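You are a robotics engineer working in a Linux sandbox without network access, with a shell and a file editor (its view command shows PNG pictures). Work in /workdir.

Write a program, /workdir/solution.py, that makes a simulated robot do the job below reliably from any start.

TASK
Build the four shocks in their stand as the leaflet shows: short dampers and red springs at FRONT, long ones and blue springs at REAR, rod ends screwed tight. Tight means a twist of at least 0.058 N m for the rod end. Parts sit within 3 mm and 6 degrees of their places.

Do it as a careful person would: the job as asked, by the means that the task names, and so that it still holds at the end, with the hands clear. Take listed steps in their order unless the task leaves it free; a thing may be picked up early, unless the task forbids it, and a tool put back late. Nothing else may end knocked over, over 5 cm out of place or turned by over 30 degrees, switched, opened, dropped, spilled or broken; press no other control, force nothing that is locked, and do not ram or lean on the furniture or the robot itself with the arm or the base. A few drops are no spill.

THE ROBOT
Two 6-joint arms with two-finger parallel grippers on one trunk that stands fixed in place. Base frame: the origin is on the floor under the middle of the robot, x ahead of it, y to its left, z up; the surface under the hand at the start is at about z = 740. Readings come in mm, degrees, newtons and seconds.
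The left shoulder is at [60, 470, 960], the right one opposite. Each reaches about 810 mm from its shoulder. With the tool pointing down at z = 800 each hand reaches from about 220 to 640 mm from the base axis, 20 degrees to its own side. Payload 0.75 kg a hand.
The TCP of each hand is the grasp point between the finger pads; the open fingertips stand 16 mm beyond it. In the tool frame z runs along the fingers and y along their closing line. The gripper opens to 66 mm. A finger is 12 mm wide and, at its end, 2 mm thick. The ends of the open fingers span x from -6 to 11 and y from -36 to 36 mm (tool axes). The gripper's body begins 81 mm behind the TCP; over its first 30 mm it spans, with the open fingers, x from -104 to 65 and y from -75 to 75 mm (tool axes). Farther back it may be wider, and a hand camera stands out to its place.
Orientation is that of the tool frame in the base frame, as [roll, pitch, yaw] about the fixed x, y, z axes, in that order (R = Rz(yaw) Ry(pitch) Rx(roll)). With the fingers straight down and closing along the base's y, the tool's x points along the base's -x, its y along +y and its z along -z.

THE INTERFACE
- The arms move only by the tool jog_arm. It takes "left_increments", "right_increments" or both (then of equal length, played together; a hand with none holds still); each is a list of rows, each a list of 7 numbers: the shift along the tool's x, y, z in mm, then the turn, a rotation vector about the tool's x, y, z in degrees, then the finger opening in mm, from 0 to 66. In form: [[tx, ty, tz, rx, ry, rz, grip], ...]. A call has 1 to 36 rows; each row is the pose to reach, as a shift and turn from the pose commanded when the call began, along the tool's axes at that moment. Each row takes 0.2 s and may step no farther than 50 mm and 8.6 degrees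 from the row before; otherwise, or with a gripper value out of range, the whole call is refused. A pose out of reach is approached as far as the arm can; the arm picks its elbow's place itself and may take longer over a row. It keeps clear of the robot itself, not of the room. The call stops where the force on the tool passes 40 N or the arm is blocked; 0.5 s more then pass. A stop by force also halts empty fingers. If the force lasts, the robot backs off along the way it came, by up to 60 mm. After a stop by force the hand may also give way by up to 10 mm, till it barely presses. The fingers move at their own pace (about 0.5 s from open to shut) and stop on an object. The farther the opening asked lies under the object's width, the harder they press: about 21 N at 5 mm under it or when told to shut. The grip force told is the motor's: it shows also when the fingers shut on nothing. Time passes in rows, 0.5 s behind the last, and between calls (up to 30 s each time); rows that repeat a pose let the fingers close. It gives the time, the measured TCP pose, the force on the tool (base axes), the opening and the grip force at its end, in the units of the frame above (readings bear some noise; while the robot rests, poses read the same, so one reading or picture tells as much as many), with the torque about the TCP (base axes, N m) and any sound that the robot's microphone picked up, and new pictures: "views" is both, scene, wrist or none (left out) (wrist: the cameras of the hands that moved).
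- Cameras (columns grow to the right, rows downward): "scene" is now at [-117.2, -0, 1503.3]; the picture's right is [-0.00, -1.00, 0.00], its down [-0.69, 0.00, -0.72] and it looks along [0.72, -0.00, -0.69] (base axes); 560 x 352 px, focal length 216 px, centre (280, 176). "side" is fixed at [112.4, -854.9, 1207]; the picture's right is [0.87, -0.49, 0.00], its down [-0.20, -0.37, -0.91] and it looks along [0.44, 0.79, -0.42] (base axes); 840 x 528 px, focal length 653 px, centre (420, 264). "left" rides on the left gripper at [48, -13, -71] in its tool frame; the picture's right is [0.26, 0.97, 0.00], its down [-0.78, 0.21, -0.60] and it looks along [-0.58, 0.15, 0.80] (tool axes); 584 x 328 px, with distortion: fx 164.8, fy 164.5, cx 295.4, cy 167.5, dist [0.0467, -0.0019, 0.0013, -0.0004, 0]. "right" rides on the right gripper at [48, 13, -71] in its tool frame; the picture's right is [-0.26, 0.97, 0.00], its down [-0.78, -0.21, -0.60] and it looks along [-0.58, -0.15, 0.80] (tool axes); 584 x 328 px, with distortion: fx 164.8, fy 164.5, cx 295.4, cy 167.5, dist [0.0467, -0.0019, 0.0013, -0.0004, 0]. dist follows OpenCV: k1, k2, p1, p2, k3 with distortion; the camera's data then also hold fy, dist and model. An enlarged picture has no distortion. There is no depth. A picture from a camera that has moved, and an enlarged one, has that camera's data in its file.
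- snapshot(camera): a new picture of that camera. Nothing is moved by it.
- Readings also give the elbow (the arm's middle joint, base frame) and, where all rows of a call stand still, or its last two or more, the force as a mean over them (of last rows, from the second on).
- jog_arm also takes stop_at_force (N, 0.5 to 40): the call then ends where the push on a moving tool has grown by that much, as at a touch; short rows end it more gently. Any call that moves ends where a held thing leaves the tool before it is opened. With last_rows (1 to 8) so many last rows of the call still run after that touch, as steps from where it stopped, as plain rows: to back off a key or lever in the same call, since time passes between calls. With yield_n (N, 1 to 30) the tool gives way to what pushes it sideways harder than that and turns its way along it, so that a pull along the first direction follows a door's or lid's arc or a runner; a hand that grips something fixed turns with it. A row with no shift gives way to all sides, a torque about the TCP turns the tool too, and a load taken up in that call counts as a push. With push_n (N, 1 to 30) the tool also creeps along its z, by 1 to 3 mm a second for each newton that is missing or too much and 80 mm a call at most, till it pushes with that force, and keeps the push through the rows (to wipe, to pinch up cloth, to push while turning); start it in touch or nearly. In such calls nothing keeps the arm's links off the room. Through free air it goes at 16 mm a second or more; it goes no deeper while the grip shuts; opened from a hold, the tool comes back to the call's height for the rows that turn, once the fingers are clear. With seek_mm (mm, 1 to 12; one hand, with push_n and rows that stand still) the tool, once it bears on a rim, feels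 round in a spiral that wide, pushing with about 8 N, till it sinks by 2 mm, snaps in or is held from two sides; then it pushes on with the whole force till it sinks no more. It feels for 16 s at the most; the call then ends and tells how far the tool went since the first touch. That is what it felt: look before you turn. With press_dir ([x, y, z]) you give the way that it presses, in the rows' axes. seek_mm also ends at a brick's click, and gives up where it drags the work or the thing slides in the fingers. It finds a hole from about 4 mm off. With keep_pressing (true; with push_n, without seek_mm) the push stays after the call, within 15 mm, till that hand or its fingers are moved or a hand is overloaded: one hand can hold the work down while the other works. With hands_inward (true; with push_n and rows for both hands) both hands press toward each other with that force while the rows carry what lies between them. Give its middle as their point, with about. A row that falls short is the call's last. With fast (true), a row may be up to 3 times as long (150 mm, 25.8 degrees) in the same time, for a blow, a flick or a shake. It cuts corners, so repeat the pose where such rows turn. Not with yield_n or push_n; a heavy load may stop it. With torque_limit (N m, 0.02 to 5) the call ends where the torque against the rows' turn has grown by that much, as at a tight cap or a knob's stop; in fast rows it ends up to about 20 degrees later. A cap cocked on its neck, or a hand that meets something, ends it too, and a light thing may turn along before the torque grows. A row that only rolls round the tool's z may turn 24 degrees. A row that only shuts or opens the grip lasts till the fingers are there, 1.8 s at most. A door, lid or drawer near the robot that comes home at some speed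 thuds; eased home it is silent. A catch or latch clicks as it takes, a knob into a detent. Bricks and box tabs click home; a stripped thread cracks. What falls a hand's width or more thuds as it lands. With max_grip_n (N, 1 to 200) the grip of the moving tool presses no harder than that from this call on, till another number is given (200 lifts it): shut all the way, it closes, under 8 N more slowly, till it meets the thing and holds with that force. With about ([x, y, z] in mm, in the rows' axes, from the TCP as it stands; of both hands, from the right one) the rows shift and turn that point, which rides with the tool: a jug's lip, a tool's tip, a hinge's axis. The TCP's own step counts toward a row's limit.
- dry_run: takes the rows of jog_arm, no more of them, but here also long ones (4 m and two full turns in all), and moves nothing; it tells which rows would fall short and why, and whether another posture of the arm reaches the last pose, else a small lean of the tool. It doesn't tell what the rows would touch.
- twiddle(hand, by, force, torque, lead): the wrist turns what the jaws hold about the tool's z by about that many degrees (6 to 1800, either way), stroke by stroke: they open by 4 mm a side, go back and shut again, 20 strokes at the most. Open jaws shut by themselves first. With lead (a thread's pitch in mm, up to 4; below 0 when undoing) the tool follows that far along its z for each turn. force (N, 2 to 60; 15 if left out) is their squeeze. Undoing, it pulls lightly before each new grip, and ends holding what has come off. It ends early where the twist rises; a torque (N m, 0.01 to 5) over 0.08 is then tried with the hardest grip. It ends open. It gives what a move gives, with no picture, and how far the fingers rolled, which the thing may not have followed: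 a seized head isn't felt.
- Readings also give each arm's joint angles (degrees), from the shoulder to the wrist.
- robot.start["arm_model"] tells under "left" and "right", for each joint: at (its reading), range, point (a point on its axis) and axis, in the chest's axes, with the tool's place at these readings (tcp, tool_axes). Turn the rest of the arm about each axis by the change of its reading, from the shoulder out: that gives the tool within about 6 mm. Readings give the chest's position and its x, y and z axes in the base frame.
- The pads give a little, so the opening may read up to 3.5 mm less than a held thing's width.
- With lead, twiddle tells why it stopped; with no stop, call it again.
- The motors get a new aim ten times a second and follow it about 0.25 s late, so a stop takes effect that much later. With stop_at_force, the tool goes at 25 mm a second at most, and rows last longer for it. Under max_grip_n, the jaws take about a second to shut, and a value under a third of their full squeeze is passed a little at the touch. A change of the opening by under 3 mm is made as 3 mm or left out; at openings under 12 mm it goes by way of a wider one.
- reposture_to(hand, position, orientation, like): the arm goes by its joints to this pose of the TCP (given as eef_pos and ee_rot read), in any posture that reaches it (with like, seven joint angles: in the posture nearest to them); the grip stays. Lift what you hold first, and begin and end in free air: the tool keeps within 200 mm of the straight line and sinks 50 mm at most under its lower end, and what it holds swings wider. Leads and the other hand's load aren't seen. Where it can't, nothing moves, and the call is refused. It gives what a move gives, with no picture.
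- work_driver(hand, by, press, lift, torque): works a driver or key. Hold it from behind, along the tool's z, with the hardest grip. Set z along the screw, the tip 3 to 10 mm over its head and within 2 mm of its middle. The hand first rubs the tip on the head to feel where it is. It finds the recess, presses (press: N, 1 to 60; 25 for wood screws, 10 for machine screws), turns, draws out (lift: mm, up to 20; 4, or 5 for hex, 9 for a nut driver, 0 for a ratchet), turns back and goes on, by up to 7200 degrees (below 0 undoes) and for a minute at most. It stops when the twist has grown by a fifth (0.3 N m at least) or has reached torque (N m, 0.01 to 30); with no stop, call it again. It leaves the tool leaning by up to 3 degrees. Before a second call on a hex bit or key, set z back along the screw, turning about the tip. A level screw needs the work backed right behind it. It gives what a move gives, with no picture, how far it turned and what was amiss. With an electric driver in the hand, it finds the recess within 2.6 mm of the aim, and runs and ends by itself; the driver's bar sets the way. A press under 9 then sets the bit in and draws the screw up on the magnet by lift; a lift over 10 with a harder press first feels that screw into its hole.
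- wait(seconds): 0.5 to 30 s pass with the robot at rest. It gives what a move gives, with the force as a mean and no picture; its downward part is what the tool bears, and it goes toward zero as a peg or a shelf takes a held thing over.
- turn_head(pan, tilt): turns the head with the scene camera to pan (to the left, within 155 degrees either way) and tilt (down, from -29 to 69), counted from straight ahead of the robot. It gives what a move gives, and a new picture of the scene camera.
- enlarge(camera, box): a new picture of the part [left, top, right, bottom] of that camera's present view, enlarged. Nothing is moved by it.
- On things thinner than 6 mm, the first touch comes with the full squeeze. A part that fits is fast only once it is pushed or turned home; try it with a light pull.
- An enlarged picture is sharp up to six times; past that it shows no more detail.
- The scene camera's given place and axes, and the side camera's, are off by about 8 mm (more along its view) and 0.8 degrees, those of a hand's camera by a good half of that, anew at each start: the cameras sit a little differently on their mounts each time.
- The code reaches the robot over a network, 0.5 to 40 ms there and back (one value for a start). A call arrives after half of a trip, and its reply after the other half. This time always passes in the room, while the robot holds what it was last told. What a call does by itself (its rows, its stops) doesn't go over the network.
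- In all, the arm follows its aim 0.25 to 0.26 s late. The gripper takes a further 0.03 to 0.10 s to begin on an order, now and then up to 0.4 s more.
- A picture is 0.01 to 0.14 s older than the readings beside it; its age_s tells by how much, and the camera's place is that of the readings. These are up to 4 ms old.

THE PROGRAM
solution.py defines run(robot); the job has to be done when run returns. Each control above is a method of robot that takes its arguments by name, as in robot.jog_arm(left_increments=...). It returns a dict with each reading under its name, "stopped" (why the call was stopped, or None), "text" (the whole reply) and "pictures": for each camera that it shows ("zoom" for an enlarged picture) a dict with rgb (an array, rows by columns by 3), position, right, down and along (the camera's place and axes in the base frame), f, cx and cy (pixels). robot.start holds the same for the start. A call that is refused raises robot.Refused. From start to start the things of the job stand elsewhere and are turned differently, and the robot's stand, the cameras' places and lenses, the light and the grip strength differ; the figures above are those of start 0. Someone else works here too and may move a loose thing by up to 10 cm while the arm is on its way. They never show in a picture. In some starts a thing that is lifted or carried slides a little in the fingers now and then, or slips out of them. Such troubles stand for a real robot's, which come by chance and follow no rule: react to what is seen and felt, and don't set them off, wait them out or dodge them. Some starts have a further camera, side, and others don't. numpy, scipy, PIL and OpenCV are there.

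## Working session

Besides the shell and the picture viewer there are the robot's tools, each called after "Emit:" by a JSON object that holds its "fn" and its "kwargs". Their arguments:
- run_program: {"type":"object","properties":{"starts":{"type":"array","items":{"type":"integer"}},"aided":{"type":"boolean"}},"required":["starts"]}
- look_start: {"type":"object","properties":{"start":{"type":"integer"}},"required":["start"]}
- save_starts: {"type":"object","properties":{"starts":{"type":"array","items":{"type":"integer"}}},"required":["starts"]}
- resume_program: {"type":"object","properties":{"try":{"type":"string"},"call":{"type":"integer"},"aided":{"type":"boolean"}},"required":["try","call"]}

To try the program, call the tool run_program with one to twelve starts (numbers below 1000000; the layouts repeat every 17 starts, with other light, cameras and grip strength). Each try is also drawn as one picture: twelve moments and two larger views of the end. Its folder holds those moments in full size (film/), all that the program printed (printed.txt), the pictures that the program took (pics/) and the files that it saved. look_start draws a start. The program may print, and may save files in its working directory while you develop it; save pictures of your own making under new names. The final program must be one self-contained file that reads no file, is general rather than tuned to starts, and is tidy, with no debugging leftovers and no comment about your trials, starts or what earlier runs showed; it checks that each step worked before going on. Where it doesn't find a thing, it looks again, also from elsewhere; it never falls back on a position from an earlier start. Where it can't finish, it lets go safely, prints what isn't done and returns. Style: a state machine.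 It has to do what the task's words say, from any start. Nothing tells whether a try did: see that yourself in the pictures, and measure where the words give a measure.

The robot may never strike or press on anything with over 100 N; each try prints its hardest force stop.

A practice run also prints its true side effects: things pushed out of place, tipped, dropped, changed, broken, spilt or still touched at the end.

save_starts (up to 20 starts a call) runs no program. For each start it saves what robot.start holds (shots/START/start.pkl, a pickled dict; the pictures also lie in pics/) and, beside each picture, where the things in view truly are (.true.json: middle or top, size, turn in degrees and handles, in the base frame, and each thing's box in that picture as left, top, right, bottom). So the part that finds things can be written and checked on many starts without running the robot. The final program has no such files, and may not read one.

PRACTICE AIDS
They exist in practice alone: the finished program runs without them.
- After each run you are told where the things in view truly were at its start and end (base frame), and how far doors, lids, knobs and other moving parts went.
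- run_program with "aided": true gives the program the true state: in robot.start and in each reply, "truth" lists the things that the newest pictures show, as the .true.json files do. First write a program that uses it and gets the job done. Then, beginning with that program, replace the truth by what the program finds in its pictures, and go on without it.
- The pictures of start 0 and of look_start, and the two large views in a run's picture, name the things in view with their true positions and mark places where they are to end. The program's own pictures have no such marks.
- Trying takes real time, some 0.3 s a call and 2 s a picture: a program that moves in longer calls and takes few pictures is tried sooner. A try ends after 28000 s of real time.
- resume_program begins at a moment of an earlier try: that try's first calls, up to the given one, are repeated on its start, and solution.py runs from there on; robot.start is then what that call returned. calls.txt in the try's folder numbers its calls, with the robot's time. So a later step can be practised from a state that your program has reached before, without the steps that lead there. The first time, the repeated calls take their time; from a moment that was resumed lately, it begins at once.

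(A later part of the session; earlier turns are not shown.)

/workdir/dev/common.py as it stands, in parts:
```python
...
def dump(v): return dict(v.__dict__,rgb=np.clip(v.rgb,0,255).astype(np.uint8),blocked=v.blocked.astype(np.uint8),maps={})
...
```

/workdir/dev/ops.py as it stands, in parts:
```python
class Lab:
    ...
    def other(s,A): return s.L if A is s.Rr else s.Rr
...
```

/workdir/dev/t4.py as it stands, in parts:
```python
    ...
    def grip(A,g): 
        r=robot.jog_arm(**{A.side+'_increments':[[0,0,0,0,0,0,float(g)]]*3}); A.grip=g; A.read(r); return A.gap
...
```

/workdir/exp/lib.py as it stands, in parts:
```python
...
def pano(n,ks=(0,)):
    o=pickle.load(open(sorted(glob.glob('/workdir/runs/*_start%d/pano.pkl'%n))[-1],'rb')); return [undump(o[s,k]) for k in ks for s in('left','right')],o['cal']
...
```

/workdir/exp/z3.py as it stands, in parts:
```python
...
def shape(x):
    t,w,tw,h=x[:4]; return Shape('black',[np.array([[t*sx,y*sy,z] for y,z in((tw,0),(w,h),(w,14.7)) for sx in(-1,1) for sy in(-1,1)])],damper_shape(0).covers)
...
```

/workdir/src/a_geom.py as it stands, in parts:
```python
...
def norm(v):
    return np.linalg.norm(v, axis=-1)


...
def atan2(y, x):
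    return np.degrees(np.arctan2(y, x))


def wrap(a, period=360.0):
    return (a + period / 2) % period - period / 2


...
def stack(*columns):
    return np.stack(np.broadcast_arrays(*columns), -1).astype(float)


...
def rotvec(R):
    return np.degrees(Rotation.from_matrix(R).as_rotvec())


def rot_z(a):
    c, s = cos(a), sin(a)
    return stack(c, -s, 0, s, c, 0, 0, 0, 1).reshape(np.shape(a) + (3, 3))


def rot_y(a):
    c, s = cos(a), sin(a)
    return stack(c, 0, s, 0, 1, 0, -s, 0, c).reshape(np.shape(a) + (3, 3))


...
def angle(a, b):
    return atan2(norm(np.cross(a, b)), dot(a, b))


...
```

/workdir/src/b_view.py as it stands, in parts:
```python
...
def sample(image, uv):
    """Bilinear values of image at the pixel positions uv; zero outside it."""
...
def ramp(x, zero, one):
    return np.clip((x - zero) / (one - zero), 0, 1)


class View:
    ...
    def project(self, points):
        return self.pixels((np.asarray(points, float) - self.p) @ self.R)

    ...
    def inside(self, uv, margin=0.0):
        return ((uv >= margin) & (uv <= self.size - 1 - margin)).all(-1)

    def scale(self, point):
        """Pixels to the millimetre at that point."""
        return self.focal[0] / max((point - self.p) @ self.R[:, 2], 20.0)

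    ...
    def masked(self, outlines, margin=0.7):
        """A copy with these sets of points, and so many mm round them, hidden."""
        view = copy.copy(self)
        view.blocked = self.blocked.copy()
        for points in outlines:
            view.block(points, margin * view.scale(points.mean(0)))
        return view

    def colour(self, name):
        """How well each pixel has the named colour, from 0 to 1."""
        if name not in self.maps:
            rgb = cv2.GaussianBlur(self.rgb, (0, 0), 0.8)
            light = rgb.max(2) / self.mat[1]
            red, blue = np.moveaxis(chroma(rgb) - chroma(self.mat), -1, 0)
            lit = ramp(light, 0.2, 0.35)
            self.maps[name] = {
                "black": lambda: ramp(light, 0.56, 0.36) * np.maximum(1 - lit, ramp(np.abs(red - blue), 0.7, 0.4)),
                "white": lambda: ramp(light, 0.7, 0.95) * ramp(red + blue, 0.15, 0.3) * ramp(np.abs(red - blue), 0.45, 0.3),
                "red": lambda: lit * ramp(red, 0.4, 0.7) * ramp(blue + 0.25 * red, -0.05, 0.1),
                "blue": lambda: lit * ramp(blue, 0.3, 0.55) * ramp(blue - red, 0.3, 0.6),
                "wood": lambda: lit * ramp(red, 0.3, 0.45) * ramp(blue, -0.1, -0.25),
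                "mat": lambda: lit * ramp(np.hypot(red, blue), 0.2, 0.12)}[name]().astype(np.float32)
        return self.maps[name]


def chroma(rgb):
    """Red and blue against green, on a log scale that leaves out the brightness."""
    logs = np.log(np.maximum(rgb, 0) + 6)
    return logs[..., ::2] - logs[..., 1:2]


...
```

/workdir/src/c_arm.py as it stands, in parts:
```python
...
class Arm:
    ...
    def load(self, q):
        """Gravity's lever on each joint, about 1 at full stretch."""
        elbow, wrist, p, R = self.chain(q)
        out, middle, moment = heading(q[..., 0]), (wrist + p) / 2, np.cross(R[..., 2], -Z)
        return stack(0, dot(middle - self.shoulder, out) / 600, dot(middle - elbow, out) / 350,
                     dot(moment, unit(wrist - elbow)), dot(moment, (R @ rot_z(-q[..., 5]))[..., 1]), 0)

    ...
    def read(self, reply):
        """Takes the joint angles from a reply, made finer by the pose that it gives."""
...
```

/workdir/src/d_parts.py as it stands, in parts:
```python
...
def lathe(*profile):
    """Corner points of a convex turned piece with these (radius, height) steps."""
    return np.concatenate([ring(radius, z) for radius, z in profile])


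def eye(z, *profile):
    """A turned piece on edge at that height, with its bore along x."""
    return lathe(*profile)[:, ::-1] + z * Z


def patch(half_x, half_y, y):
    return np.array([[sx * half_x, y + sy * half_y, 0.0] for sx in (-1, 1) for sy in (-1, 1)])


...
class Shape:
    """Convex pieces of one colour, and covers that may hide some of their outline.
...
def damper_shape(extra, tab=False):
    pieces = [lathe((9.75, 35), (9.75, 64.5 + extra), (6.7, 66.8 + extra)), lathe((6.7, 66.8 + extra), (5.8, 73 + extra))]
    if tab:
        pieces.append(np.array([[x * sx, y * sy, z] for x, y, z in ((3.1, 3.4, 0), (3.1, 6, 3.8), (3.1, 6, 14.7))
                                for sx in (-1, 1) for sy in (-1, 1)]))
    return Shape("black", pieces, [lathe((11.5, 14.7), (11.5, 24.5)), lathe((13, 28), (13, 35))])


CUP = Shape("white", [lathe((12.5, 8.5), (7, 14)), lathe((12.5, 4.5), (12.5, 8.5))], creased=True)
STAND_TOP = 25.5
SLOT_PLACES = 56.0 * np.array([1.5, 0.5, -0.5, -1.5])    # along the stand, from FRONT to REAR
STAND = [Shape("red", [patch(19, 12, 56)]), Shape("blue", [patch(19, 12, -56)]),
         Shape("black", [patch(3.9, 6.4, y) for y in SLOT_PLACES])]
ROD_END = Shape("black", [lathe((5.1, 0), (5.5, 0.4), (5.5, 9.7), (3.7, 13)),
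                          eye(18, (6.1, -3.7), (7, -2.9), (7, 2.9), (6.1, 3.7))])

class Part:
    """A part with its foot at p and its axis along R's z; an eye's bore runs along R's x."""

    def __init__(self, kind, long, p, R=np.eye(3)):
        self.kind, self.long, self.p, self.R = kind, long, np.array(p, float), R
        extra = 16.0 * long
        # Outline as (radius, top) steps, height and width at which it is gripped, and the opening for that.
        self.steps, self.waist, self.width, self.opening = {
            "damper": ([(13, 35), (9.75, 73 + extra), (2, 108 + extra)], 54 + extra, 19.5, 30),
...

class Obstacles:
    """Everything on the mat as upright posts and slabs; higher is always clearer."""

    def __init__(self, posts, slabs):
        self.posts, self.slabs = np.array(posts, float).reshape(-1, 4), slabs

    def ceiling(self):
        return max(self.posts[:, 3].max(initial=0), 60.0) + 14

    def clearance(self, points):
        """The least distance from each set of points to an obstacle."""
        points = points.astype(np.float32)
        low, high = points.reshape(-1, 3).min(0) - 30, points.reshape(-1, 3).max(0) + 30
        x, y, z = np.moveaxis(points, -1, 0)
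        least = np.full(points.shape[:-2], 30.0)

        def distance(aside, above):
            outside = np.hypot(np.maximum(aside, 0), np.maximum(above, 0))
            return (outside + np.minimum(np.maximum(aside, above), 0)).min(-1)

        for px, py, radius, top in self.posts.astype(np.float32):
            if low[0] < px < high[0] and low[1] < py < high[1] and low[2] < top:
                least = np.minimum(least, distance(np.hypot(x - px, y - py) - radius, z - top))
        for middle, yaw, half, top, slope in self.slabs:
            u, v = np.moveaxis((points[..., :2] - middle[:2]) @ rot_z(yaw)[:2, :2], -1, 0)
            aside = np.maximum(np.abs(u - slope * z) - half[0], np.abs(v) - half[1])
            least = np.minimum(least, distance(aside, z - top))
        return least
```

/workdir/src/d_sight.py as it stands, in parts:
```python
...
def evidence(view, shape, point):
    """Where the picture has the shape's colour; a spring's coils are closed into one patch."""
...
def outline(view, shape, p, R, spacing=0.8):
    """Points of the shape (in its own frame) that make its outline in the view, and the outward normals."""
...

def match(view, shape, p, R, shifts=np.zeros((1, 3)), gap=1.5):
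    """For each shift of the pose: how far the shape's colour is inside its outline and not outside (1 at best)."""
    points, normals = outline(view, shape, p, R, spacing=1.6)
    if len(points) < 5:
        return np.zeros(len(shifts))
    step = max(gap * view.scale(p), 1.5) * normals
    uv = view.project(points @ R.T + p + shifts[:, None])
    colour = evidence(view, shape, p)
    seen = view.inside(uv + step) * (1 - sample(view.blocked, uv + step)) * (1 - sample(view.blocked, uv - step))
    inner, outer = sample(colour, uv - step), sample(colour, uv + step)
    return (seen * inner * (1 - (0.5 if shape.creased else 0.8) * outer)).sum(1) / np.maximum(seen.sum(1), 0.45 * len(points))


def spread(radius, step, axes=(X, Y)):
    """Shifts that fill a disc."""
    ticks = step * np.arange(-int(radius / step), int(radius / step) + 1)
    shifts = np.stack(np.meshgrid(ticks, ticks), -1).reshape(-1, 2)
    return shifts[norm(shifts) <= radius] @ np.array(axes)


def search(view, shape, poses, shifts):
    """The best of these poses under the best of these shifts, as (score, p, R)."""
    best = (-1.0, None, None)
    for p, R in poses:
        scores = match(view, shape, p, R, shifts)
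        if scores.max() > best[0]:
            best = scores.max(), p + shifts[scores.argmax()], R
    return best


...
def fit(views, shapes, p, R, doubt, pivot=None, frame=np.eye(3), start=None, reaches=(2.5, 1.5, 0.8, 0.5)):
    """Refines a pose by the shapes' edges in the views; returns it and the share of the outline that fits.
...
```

View /workdir/v/a.png

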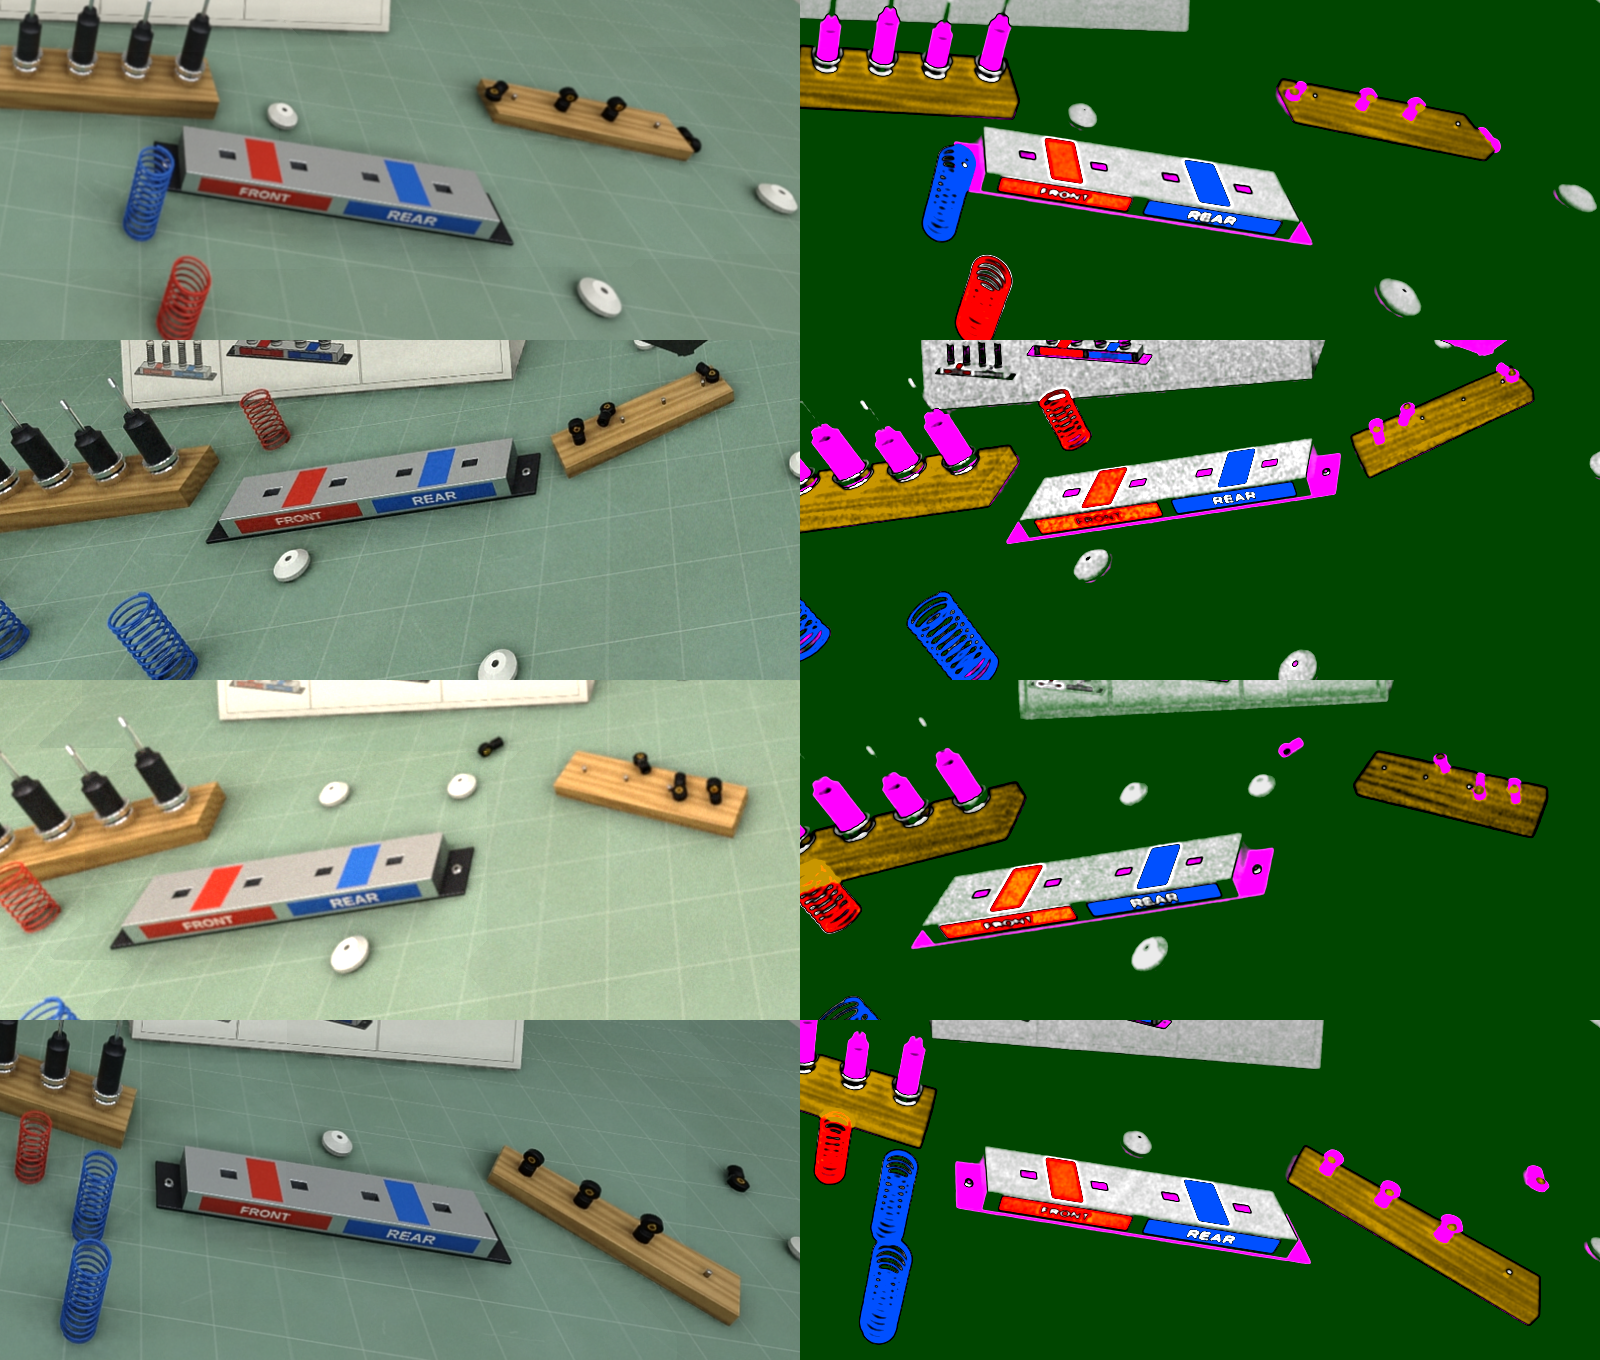

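```bash
cd /workdir && python3 - <<'EOF'
s=open('src/b_view.py').read()
a=s.index('    def colour(self, name):'); b=s.index('def chroma(rgb):')
s=s[:a]+'''    def colour(self, name):
        """How well each pixel has the named colour, from 0 to 1."""
        if not self.maps:
            rgb = cv2.GaussianBlur(self.rgb, (0, 0), 0.8)
            light = np.maximum(np.maximum(rgb[..., 0], rgb[..., 1]), rgb[..., 2]) / np.float32(self.mat[1])
            red, blue = cv2.split(chroma(rgb) - chroma(self.mat).astype(np.float32))
            lit, tint = ramp(light, 0.2, 0.35), np.abs(red - blue)
            pale = np.maximum(ramp(red + blue, 0.11, 0.22), ramp(light, 1.22, 1.35))
            self.maps.update(
                black=ramp(light, 0.56, 0.36) * np.maximum(1 - lit, ramp(tint, 0.7, 0.4)),
                white=ramp(light, 0.7, 0.95) * pale * ramp(tint, 0.45, 0.3),
                red=lit * ramp(red, 0.4, 0.7) * ramp(blue + 0.25 * red, -0.05, 0.1),
                blue=lit * ramp(blue, 0.3, 0.55) * ramp(blue - red, 0.3, 0.6),
                wood=lit * ramp(red, 0.18, 0.28) * ramp(blue, -0.06, -0.16),
                mat=lit * ramp(np.hypot(red, blue), 0.17, 0.1) * (1 - pale))
        return self.maps[name]


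'''+s[b:]
open('src/b_view.py','w').write(s)

s=open('src/d_sight.py').read()
a=s.index('def match('); b=s.index('def spread(')
s=s[:a]+'''def match(views, shape, p, R, shifts=np.zeros((1, 3))):
    """For each shift of the pose: how far the shape's colour is inside its outline and not outside (1 at best)."""
    hits, count, whole = 0.0, 0.0, 5
    for view in views:
        if not view.inside(view.project(p), -60 * view.scale(p)):
            continue
        points, normals = outline(view, shape, p, R, spacing=1.6)
        step = max(1.5 * view.scale(p), 1.5) * normals
        uv = view.project(points @ R.T + p + shifts[:, None])
        colour = evidence(view, shape, p)
        seen = view.inside(uv + step) * (1 - sample(view.blocked, uv + step)) * (1 - sample(view.blocked, uv - step))
        inner, outer = sample(colour, uv - step), sample(colour, uv + step)
        hits = hits + (seen * inner * (1 - (0.4 if shape.creased else 0.8) * outer)).sum(1)
        count, whole = count + seen.sum(1), max(whole, len(points))
    return np.zeros(len(shifts)) + hits / np.maximum(count, 0.55 * whole)


'''+s[b:]
s=s.replace('def search(view, shape','def search(views, shape').replace('scores = match(view, shape','scores = match(views, shape')
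open('src/d_sight.py','w').write(s)

s=open('src/d_parts.py').read()
a=s.index('class Part:'); b=s.index('class Obstacles:')
s=s[:a]+'''KINDS = ["damper", "spring", "cup", "rod end"]    # in the leaflet's order
TAB = 14.7


class Part:
    """A part with its foot at p and its axis along R's z; an eye's bore runs along R's x."""

    def __init__(self, kind, long=False, p=np.zeros(3), R=np.eye(3)):
        self.kind, self.p, self.R = kind, np.array(p, float), R
        self.round = kind in ("spring", "cup")
        self.long = long and kind in ("damper", "spring")
        self.extra = extra = 16.0 * self.long
        # Outline as (radius, top) steps; height of its coloured middle; height, gap and opening of its grip.
        self.steps, self.middle, self.waist, self.gaps, self.opening = {
            "damper": ([(6.5, TAB), (13, 35), (9.75, 73 + extra), (2, 108 + extra)], 51 + extra / 2, 54 + extra, (16.5, 20), 30),
            "spring": ([(12.5, 58 + extra)], 29 + extra / 2, 44 + extra, (21.5, 25.5), 36),
            "cup": ([(12.5, 9), (9.5, 14)], 9, 8.5, (21.5, 25.5), 36),
            "rod end": ([(5.5, 11), (7, 25)], 9, 18.5, (6, 14.2), 26)}[kind]
        self.height = self.steps[-1][1]
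        self.shape = {"damper": damper_shape(extra), "cup": CUP, "rod end": ROD_END,
                      "spring": Shape("blue" if long else "red", [lathe((11.9, 0.3), (11.9, 57.7 + extra))], solid=False)}[kind]
        self.seat = None

    def __str__(self):
        return {"damper": ("short ", "long "), "spring": ("red ", "blue ")}.get(self.kind, [""])[self.long] + self.kind

    def moved(self, p, R):
        part = copy.copy(self)
        part.p, part.R = np.array(p, float), R
        return part

    def hull(self):
        """Sets of points round the part as it stands, one for each step of its outline."""
        bottoms = [0] + [top for _, top in self.steps]
        return [lathe((radius, bottom), (radius, top)) @ self.R.T + self.p for (radius, top), bottom in zip(self.steps, bottoms)]

    def in_hand(self):
        return np.concatenate(self.moved(*self.seat).hull())

    def at(self, height):
        return self.p + height * self.R[:, 2]

    def upright(self):
        return self.R[2, 2] > 0.9

    def beads(self):
        """The part as a row of balls: x, y, z and radius."""
        heights = np.linspace(4, self.height - 4, int(self.height / 8) + 1)
        return np.array([[*self.at(h), next(radius for radius, top in self.steps if top >= h)] for h in heights])

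    def posts(self):
        """The part as upright posts: rows of x, y, radius and top."""
        if self.upright():
            return [[*self.at(top)[:2], radius, self.at(top)[2]] for radius, top in self.steps]
        return [[x, y, radius, z + radius] for x, y, z, radius in self.beads()]

    def distance(self, other):
        a, b = self.beads()[:, None], other.beads()
        return (norm(a[..., :3] - b[..., :3]) - a[..., 3] - b[..., 3]).min()

    def rests(self):
        """The ways in which the part may rest, the usual one first: height of its middle, and attitudes."""
        def lying(tilt, period=360, roll=0):
            return [rot_z(a) @ rot_y(tilt) @ rot_z(roll) for a in np.arange(0, period, 15)]

        upright, board = [np.eye(3)], BOARD_TOP
        if self.kind == "damper":
            return [(7.3 + self.middle, upright), (11.3, lying(95))]
        if self.kind == "spring":
            return [(self.middle, upright), (12.5, lying(90, 180))]
        if self.kind == "cup":
            return [(self.middle, upright), (board + self.middle, upright), (12.5, lying(90))]
        upright, flat, on_edge = lying(0, 180), lying(95), lying(85, roll=90)
        return [(board + 9, upright), (9, upright), (5.1, flat), (board + 5.1, flat), (6.2, on_edge), (board + 6.2, on_edge)]


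'''+s[b:]
s=s.replace("STAND_TOP = 25.5\n","STAND_TOP, RACK_TOP, BOARD_TOP = 25.5, 22.0, 13.8\n")
open('src/d_parts.py','w').write(s)
EOF
cat > src/e_bench.py <<'EOF'
# ---------------------------------------------------------------- what stands where

CELL = 2.5
CELLS = stack(np.arange(170, 900, CELL)[:, None], np.arange(-660, 660, CELL), 0)


def chart(views, height, picture):
    """What picture(view) shows over each cell of the mat at that height; nan where it is hidden."""
    layers = []
    for view in views:
        uv = view.project(CELLS + height * Z)
        layers.append(np.where(view.inside(uv) & (sample(view.blocked, uv) < 0.5), sample(picture(view), uv), np.nan))
    return np.array(layers)


def shown(views, height, colour):
    """The cells over which some view shows that colour."""
    return (chart(views, height, lambda view: view.colour(colour)) > 0.5).any(0)


def morph(mask, operation, radius):
    size = 2 * int(radius / CELL) + 1
    return cv2.morphologyEx(mask.astype(np.uint8), operation, cv2.getStructuringElement(cv2.MORPH_ELLIPSE, (size, size))) > 0


def blobs(mask, least_area):
    """The cells of each connected patch of at least that many square mm."""
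    count, labels, stats, _ = cv2.connectedComponentsWithStats(mask.astype(np.uint8))
    return [CELLS[labels == k] for k in range(1, count) if stats[k, cv2.CC_STAT_AREA] * CELL ** 2 >= least_area]


class Bench:
    """The stand with the parts mounted in each slot, the loose parts, and what else is in the way."""

    def __init__(self):
        self.stand = self.leaflet = self.open_mat = None
        self.boards, self.loose = [], []
        self.shocks = [[] for _ in SLOT_PLACES]
        self.tight = [False] * len(SLOT_PLACES)

    def slot(self, index):
        p, R = self.stand
        return p + SLOT_PLACES[index] * R[:, 1]

    def mounted(self):
        return [part for shock in self.shocks for part in shock]

    def due(self, index, kind, long=None):
        """A part of that kind at its final place in that slot."""
        long = index >= 2 if long is None else long
        height = {"damper": 0, "spring": 34, "cup": 88, "rod end": 101.8}[kind] + 16 * long * (kind in KINDS[2:])
        return Part(kind, long, self.slot(index) + (height - TAB) * Z, self.stand[1])

    def stand_slabs(self):
        p, R = self.stand
        return [Slab(p, atan2(R[1, 0], R[0, 0]), (23, half), top) for half, top in ((121, STAND_TOP), (143, 8))]

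    def obstacles(self, *left_out, more=()):
        parts = [part for part in self.loose + self.mounted() if part not in left_out] + list(more)
        return Obstacles([post for part in parts for post in part.posts()], self.stand_slabs() + self.boards + self.leaflet)

    def missing(self):
        """One part of each sort that is short, and how many are."""
        names = [str(part) for part in self.loose + self.mounted()]
        sorts = [(Part(kind, long), 2) for kind in KINDS[:2] for long in (False, True)] + [(Part(kind), 4) for kind in KINDS[2:]]
        return [(part, count - names.count(str(part))) for part, count in sorts if names.count(str(part)) < count]

    def find_stand(self, views):
        found = []
        for cells in blobs(shown(views, STAND_TOP, "red"), 400):
            shifts, p = spread(8, 2.0), cells.mean(0) + [0, -56, STAND_TOP]
            for R in rot_z(np.array([0.0, -4, 4])):
                scores = sum(match(views, shape, p, R, shifts) for shape in STAND) / len(STAND)
                found.append((scores.max(), p + shifts[scores.argmax()], R))
        score, p, R = max(found, key=lambda item: item[0], default=(0, None, None))
        if score > 0.5:
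            self.stand = fit(views, STAND, p, R, [3, 3, 0.2, 0.02, 0.02, 3])[:2]

    def find_furniture(self, views):
        """Finds the free mat, the wooden boards and the leaflet."""
        mat = shown(views, 0, "mat")
        table = morph(morph(mat, cv2.MORPH_OPEN, 8), cv2.MORPH_CLOSE, 70)
        self.boards, self.leaflet = [], []
        wood = shown(views, 1, "wood") & shown(views, BOARD_TOP - 1, "wood") & ~mat & ~shown(views, BOARD_TOP - 1, "mat")
        for cells in blobs(morph(morph(wood & table, cv2.MORPH_OPEN, 3), cv2.MORPH_CLOSE, 16), 2000):
            middle, size, yaw = cv2.minAreaRect(cells[:, :2].astype(np.float32))
            yaw, size = (yaw, size) if size[0] < size[1] else (yaw + 90, size[::-1])
            self.boards.append(Slab(np.r_[middle, 0], wrap(yaw, 180), np.array(size) / 2 + 2, RACK_TOP))
        paper = morph(morph(shown(views, 0, "white") & ~mat, cv2.MORPH_CLOSE, 16), cv2.MORPH_OPEN, 26)
        for cells in blobs(paper & (CELLS[..., 0] > self.stand[0][0] + 70) & (np.abs(CELLS[..., 1]) < 450), 15000):
            near = np.percentile(cells[:, 0], 0.5)
            across = cells[cells[:, 0] < near + 45, 1]
            self.leaflet.append(Slab(np.array([near + 90, (across.min() + across.max()) / 2, 0]), 0, (92, np.ptp(across) / 2 + 8), 300, 0.2))
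        self.table = table & ~np.any([slab.aside(CELLS) < 3 for slab in self.stand_slabs() + self.leaflet], 0)
        self.open_mat = mat

    def proposals(self, views, sort):
        """Resting poses in which a part of that sort would explain a patch of its colour, each with its score."""
        blurred = {id(view): cv2.blur(view.colour(sort.shape.colour), (5, 5)) for view in views}
        for order, (height, attitudes) in enumerate(sort.rests()):
            layers = chart(views, height, lambda view: blurred[id(view)])
            agreed = ((layers > 0.3).sum(0) > (layers <= 0.3).sum(0)) & self.table
            for cells in blobs(morph(agreed, cv2.MORPH_CLOSE, 3), 12 if sort.height < 30 else 150):
                middle = cells.mean(0)
                cells = cells[::len(cells) // 150 + 1] - middle
                poses = [(middle + height * Z - sort.middle * R[:, 2], R) for R in attitudes]
                score, p, R = search(views, sort.shape, poses[::2], cells)
                if score > 0.3:
                    poses = [(p + sort.middle * (R - other)[:, 2], other) for other in attitudes if norm(rotvec(other @ R.T)) < 20]
                    score, p, R = search(views, sort.shape, poses, spread(2.6, 1.2))
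                    yield score - 0.03 * (order > 0), sort.moved(p, R)

    def find_parts(self, views):
        """Adds the loose parts that these views show and that are not yet accounted for."""
        outlines = [slab.corners() for slab in self.stand_slabs()]
        views = [view.masked(outlines + [piece for part in self.loose + self.mounted() for piece in part.hull()], 1.5) for view in views]
        for least in (0.68, 0.5):
            found = [item for sort, _ in self.missing() for item in self.proposals(views, sort)]
            for score, part in sorted(found, key=lambda item: -item[0] - 0.1 * (item[1].kind == "damper")):
                wanted = any(str(sort) == str(part) for sort, _ in self.missing())
                if not wanted or score < least or any(part.distance(other) < -6 for other in self.loose):
                    continue
                if match(views, part.shape, part.p, part.R)[0] > least - 0.08:
                    turn = 0.1 if part.upright() and part.kind != "rod end" else 10
                    part.p, part.R, _ = fit(views, [part.shape], part.p, part.R, [2, 2, 0.5, 0.5, 0.5, turn], part.at(part.middle))
                    part.score = score
                    self.loose.append(part)
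                    views = [view.masked(part.hull(), 0.5) for view in views]
        for part in self.loose:
            board = min(self.boards, key=lambda slab: slab.aside(part.p), default=None)
            if part.kind == "damper" and part.upright() and board:
                part.R = rot_z(board.yaw)
EOF
python3 - <<'EOF'
s=open('/workdir/src/d_parts.py').read()
a=s.index('class Obstacles:')
s=s[:a]+'''class Slab:
    """A block on the mat; with a slope it leans back along its own x."""

    def __init__(self, middle, yaw, half, top, slope=0.0):
        self.middle, self.yaw, self.half, self.top, self.slope = middle * [1, 1, 0], yaw, half, top, slope

    def aside(self, points):
        u, v, z = np.moveaxis((points - self.middle) @ rot_z(self.yaw), -1, 0)
        return np.maximum(np.abs(u - self.slope * z) - self.half[0], np.abs(v) - self.half[1])

    def corners(self):
        return np.concatenate([patch(*self.half, 0) + z * Z for z in (0, self.top)]) @ rot_z(self.yaw).T + self.middle


'''+s[a:]
a=s.index('        for middle, yaw, half, top, slope in self.slabs:')
s=s[:a]+'''        for slab in self.slabs:
            least = np.minimum(least, distance(slab.aside(points), z - slab.top))
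        return least


'''
open('/workdir/src/d_parts.py','w').write(s)
EOF
git mv -k src/e_plan.py src/f_plan.py 2>/dev/null || mv src/e_plan.py src/f_plan.py; printf '\n\n' >> src/d_sight.py; printf '\n\n' >> src/e_bench.py
cat >> exp/lib.py <<'EOF'
def things(n): return json.load(open('/workdir/shots/%d/pics/000_scene.true.json'%(n%17)))['things']
def compare(B,n):
    out=[]; left=list(B.loose)
    for t in things(n):
        c=np.array(t['centre'])-[0,0,740]; nm=t['name'].replace('spring cup','cup'); cand=[p for p in left if str(p)==nm]
        p=min(cand,key=lambda p:norm(p.at(p.height/2)-c),default=None)
        if p is None or norm(p.at(p.height/2)-c)>15: out.append('MISSING %s %s'%(nm,c)); continue
        left.remove(p); tilt=angle(p.R[:,2],Z); e=p.at(p.height/2)-c
        if abs(e[2])>2.5 or abs(tilt-t['tilt'])>6.5 or norm(e)>9 or p.score<.62: out.append('%s %s err %s tilt %.0f/%d sc %.2f'%(nm,c,e.round(),tilt,t['tilt'],p.score))
        elif nm=='rod end' and tilt<10 and abs(wrap(atan2(p.R[1,0],p.R[0,0])-t['yaw']-90,180))>12: out.append('yaw %s %.0f'%(c,wrap(atan2(p.R[1,0],p.R[0,0])-t['yaw']-90,180)))
    return out+['EXTRA %s %s %.2f'%(p,p.p.round(),p.score) for p in left]
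EOF
cat > exp/sv1.py <<'EOF'
exec(open('/workdir/exp/lib.py').read())
import time
for n in map(int,sys.argv[1:]):
    V,cal=pano(n); t=time.time(); B=Bench(); B.find_stand(V); t1=time.time(); B.find_furniture(V); t2=time.time(); B.find_parts(V)
    print(n,B.stand[0].round(1),'%.1f'%rotvec(B.stand[1])[2],[(s.middle[:2].round().tolist(),round(s.yaw),np.round(s.half).tolist()) for s in B.boards+B.leaflet],'%.1f %.1f %.1f s'%(t1-t,t2-t1,time.time()-t2),compare(B,n))
    pickle.dump((B,cal),open('/tmp/bench%d.pkl'%n,'wb'))
EOF
export OMP_NUM_THREADS=1; (python3 exp/sv1.py 0 1 2 3 4 > /tmp/a.txt 2>&1 & python3 exp/sv1.py 5 6 7 8 > /tmp/b.txt 2>&1; wait); cat /tmp/a.txt /tmp/b.txt
```

```text
0 [505.3 -49.8  25.9] 0.0 [([552.0, -352.0], 5, [24.0, 86.0]), ([601.0, 216.0], 0, [33.0, 98.0]), ([778.0, -45.0], 0, [92.0, 243.0])] 0.3 0.1 2.2 s ['yaw [ 545. -289.   26.] 58']
1 [505.3  50.3  25.8] -0.0 [([528.0, -205.0], 5, [24.0, 86.0]), ([602.0, 319.0], -2, [33.0, 101.0]), ([770.0, 79.0], 0, [92.0, 234.0])] 0.2 0.1 2.3 s ['long damper [598. 341.  69.] err [-0. -0.  0.] tilt 0/0 sc 0.55', 'MISSING long damper [594. 245.  69.]', 'yaw [ 522. -143.   26.] 79', 'yaw [ 526. -185.   26.] 55', 'rod end [ 512. -223.   19.] err [-1.  0.  1.] tilt 85/96 sc 0.75', 'EXTRA long damper [ 393. -649.   16.] 0.54']
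2 [505.4  50.3  25.7] 0.0 [([581.0, 233.0], 7, [34.0, 99.0]), ([626.0, -216.0], -4, [24.0, 87.0]), ([751.0, 190.0], 0, [92.0, 178.0])] 0.2 0.1 2.8 s ['long damper [573. 255.  69.] err [1. 1. 0.] tilt 0/0 sc 0.59', 'long damper [585. 160.  69.] err [-5. -6.  0.] tilt 0/0 sc 0.51', 'yaw [ 624. -237.   26.] 17', 'rod end [ 619. -311.    7.] err [ 1.  0. -1.] tilt 85/85 sc 0.58']
3 [555.2   0.3  25.8] -0.0 [([598.0, -234.0], 22, [25.0, 86.0]), ([610.0, 272.0], -1, [34.0, 100.0]), ([790.0, 102.0], 0, [92.0, 238.0])] 0.2 0.1 2.1 s ['red spring [645. 128.  29.] err [0. 0. 1.] tilt 0/0 sc 0.60', 'long damper [604. 200.  69.] err [0. 0. 0.] tilt 0/0 sc 0.60', 'yaw [ 573. -176.   26.] 52']
4 [505.2  50.3  25.8] 0.0 [([499.0, -223.0], 30, [24.0, 86.0]), ([566.0, 331.0], -8, [33.0, 101.0]), ([752.0, 68.0], 0, [92.0, 238.0])] 0.2 0.1 2.5 s ['MISSING long damper [564. 353.  69.]', 'long damper [551. 258.  69.] err [-7.  0.  0.] tilt 0/0 sc 0.58', 'EXTRA long damper [677. 375.  16.] 0.52']
5 [505.3 100.3  25.8] 0.0 [([586.0, 383.0], 8, [34.0, 101.0]), ([591.0, -196.0], 4, [24.0, 86.0]), ([758.0, -78.0], 0, [92.0, 150.0])] 0.3 0.1 2.5 s ['long damper [578. 405.  69.] err [-4. -8.  0.] tilt 0/0 sc 0.59', 'long damper [591. 310.  69.] err [-5. -7.  0.] tilt 0/0 sc 0.71', 'yaw [ 586. -134.   26.] 80', 'yaw [ 589. -176.   26.] 15', 'yaw [ 592. -218.   26.] 13']
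6 [505.3   0.2  25.8] 0.0 [([591.0, 315.0], 0, [33.0, 100.0]), ([706.0, -231.0], -38, [25.0, 86.0]), ([705.0, 269.0], 0, [92.0, 54.0])] 0.2 0.1 2.1 s ['long damper [586. 338.  69.] err [-6. -8.  0.] tilt 0/0 sc 0.67', 'long damper [586. 242.  69.] err [-5. -7.  0.] tilt 0/0 sc 0.54', 'MISSING rod end [ 712. -203.   19.]', 'MISSING rod end [ 692. -248.   26.]', 'EXTRA rod end [ 711. -264.   -0.] 0.87', 'EXTRA rod end [ 732. -206.    6.] 0.69']
7 [505.5  50.1  25.6] -0.0 [([555.0, -238.0], -27, [24.0, 86.0]), ([600.0, 264.0], 8, [34.0, 99.0]), ([800.0, -14.0], 0, [92.0, 207.0])] 0.2 0.1 3.1 s ['red spring [522. 267.  29.] err [1. 1. 1.] tilt 0/0 sc 0.57', 'long damper [591. 287.  69.] err [-1.  0.  0.] tilt 0/0 sc 0.52', 'long damper [605. 192.  69.] err [-0.  1.  0.] tilt 0/0 sc 0.51', 'rod end [ 542. -266.   19.] err [-1.  1.  1.] tilt 85/95 sc 0.64']
8 [505.3  50.2  25.8] 0.0 [([530.0, -184.0], -38, [25.0, 86.0]), ([584.0, 308.0], -12, [33.0, 101.0]), ([782.0, 5.0], 0, [92.0, 226.0])] 0.2 0.1 2.0 s ['MISSING long damper [584. 330.  69.]', 'yaw [ 542. -167.   26.] -19', 'yaw [ 516. -200.   26.] -16', 'EXTRA long damper [563. 328.   7.] 0.56']
```

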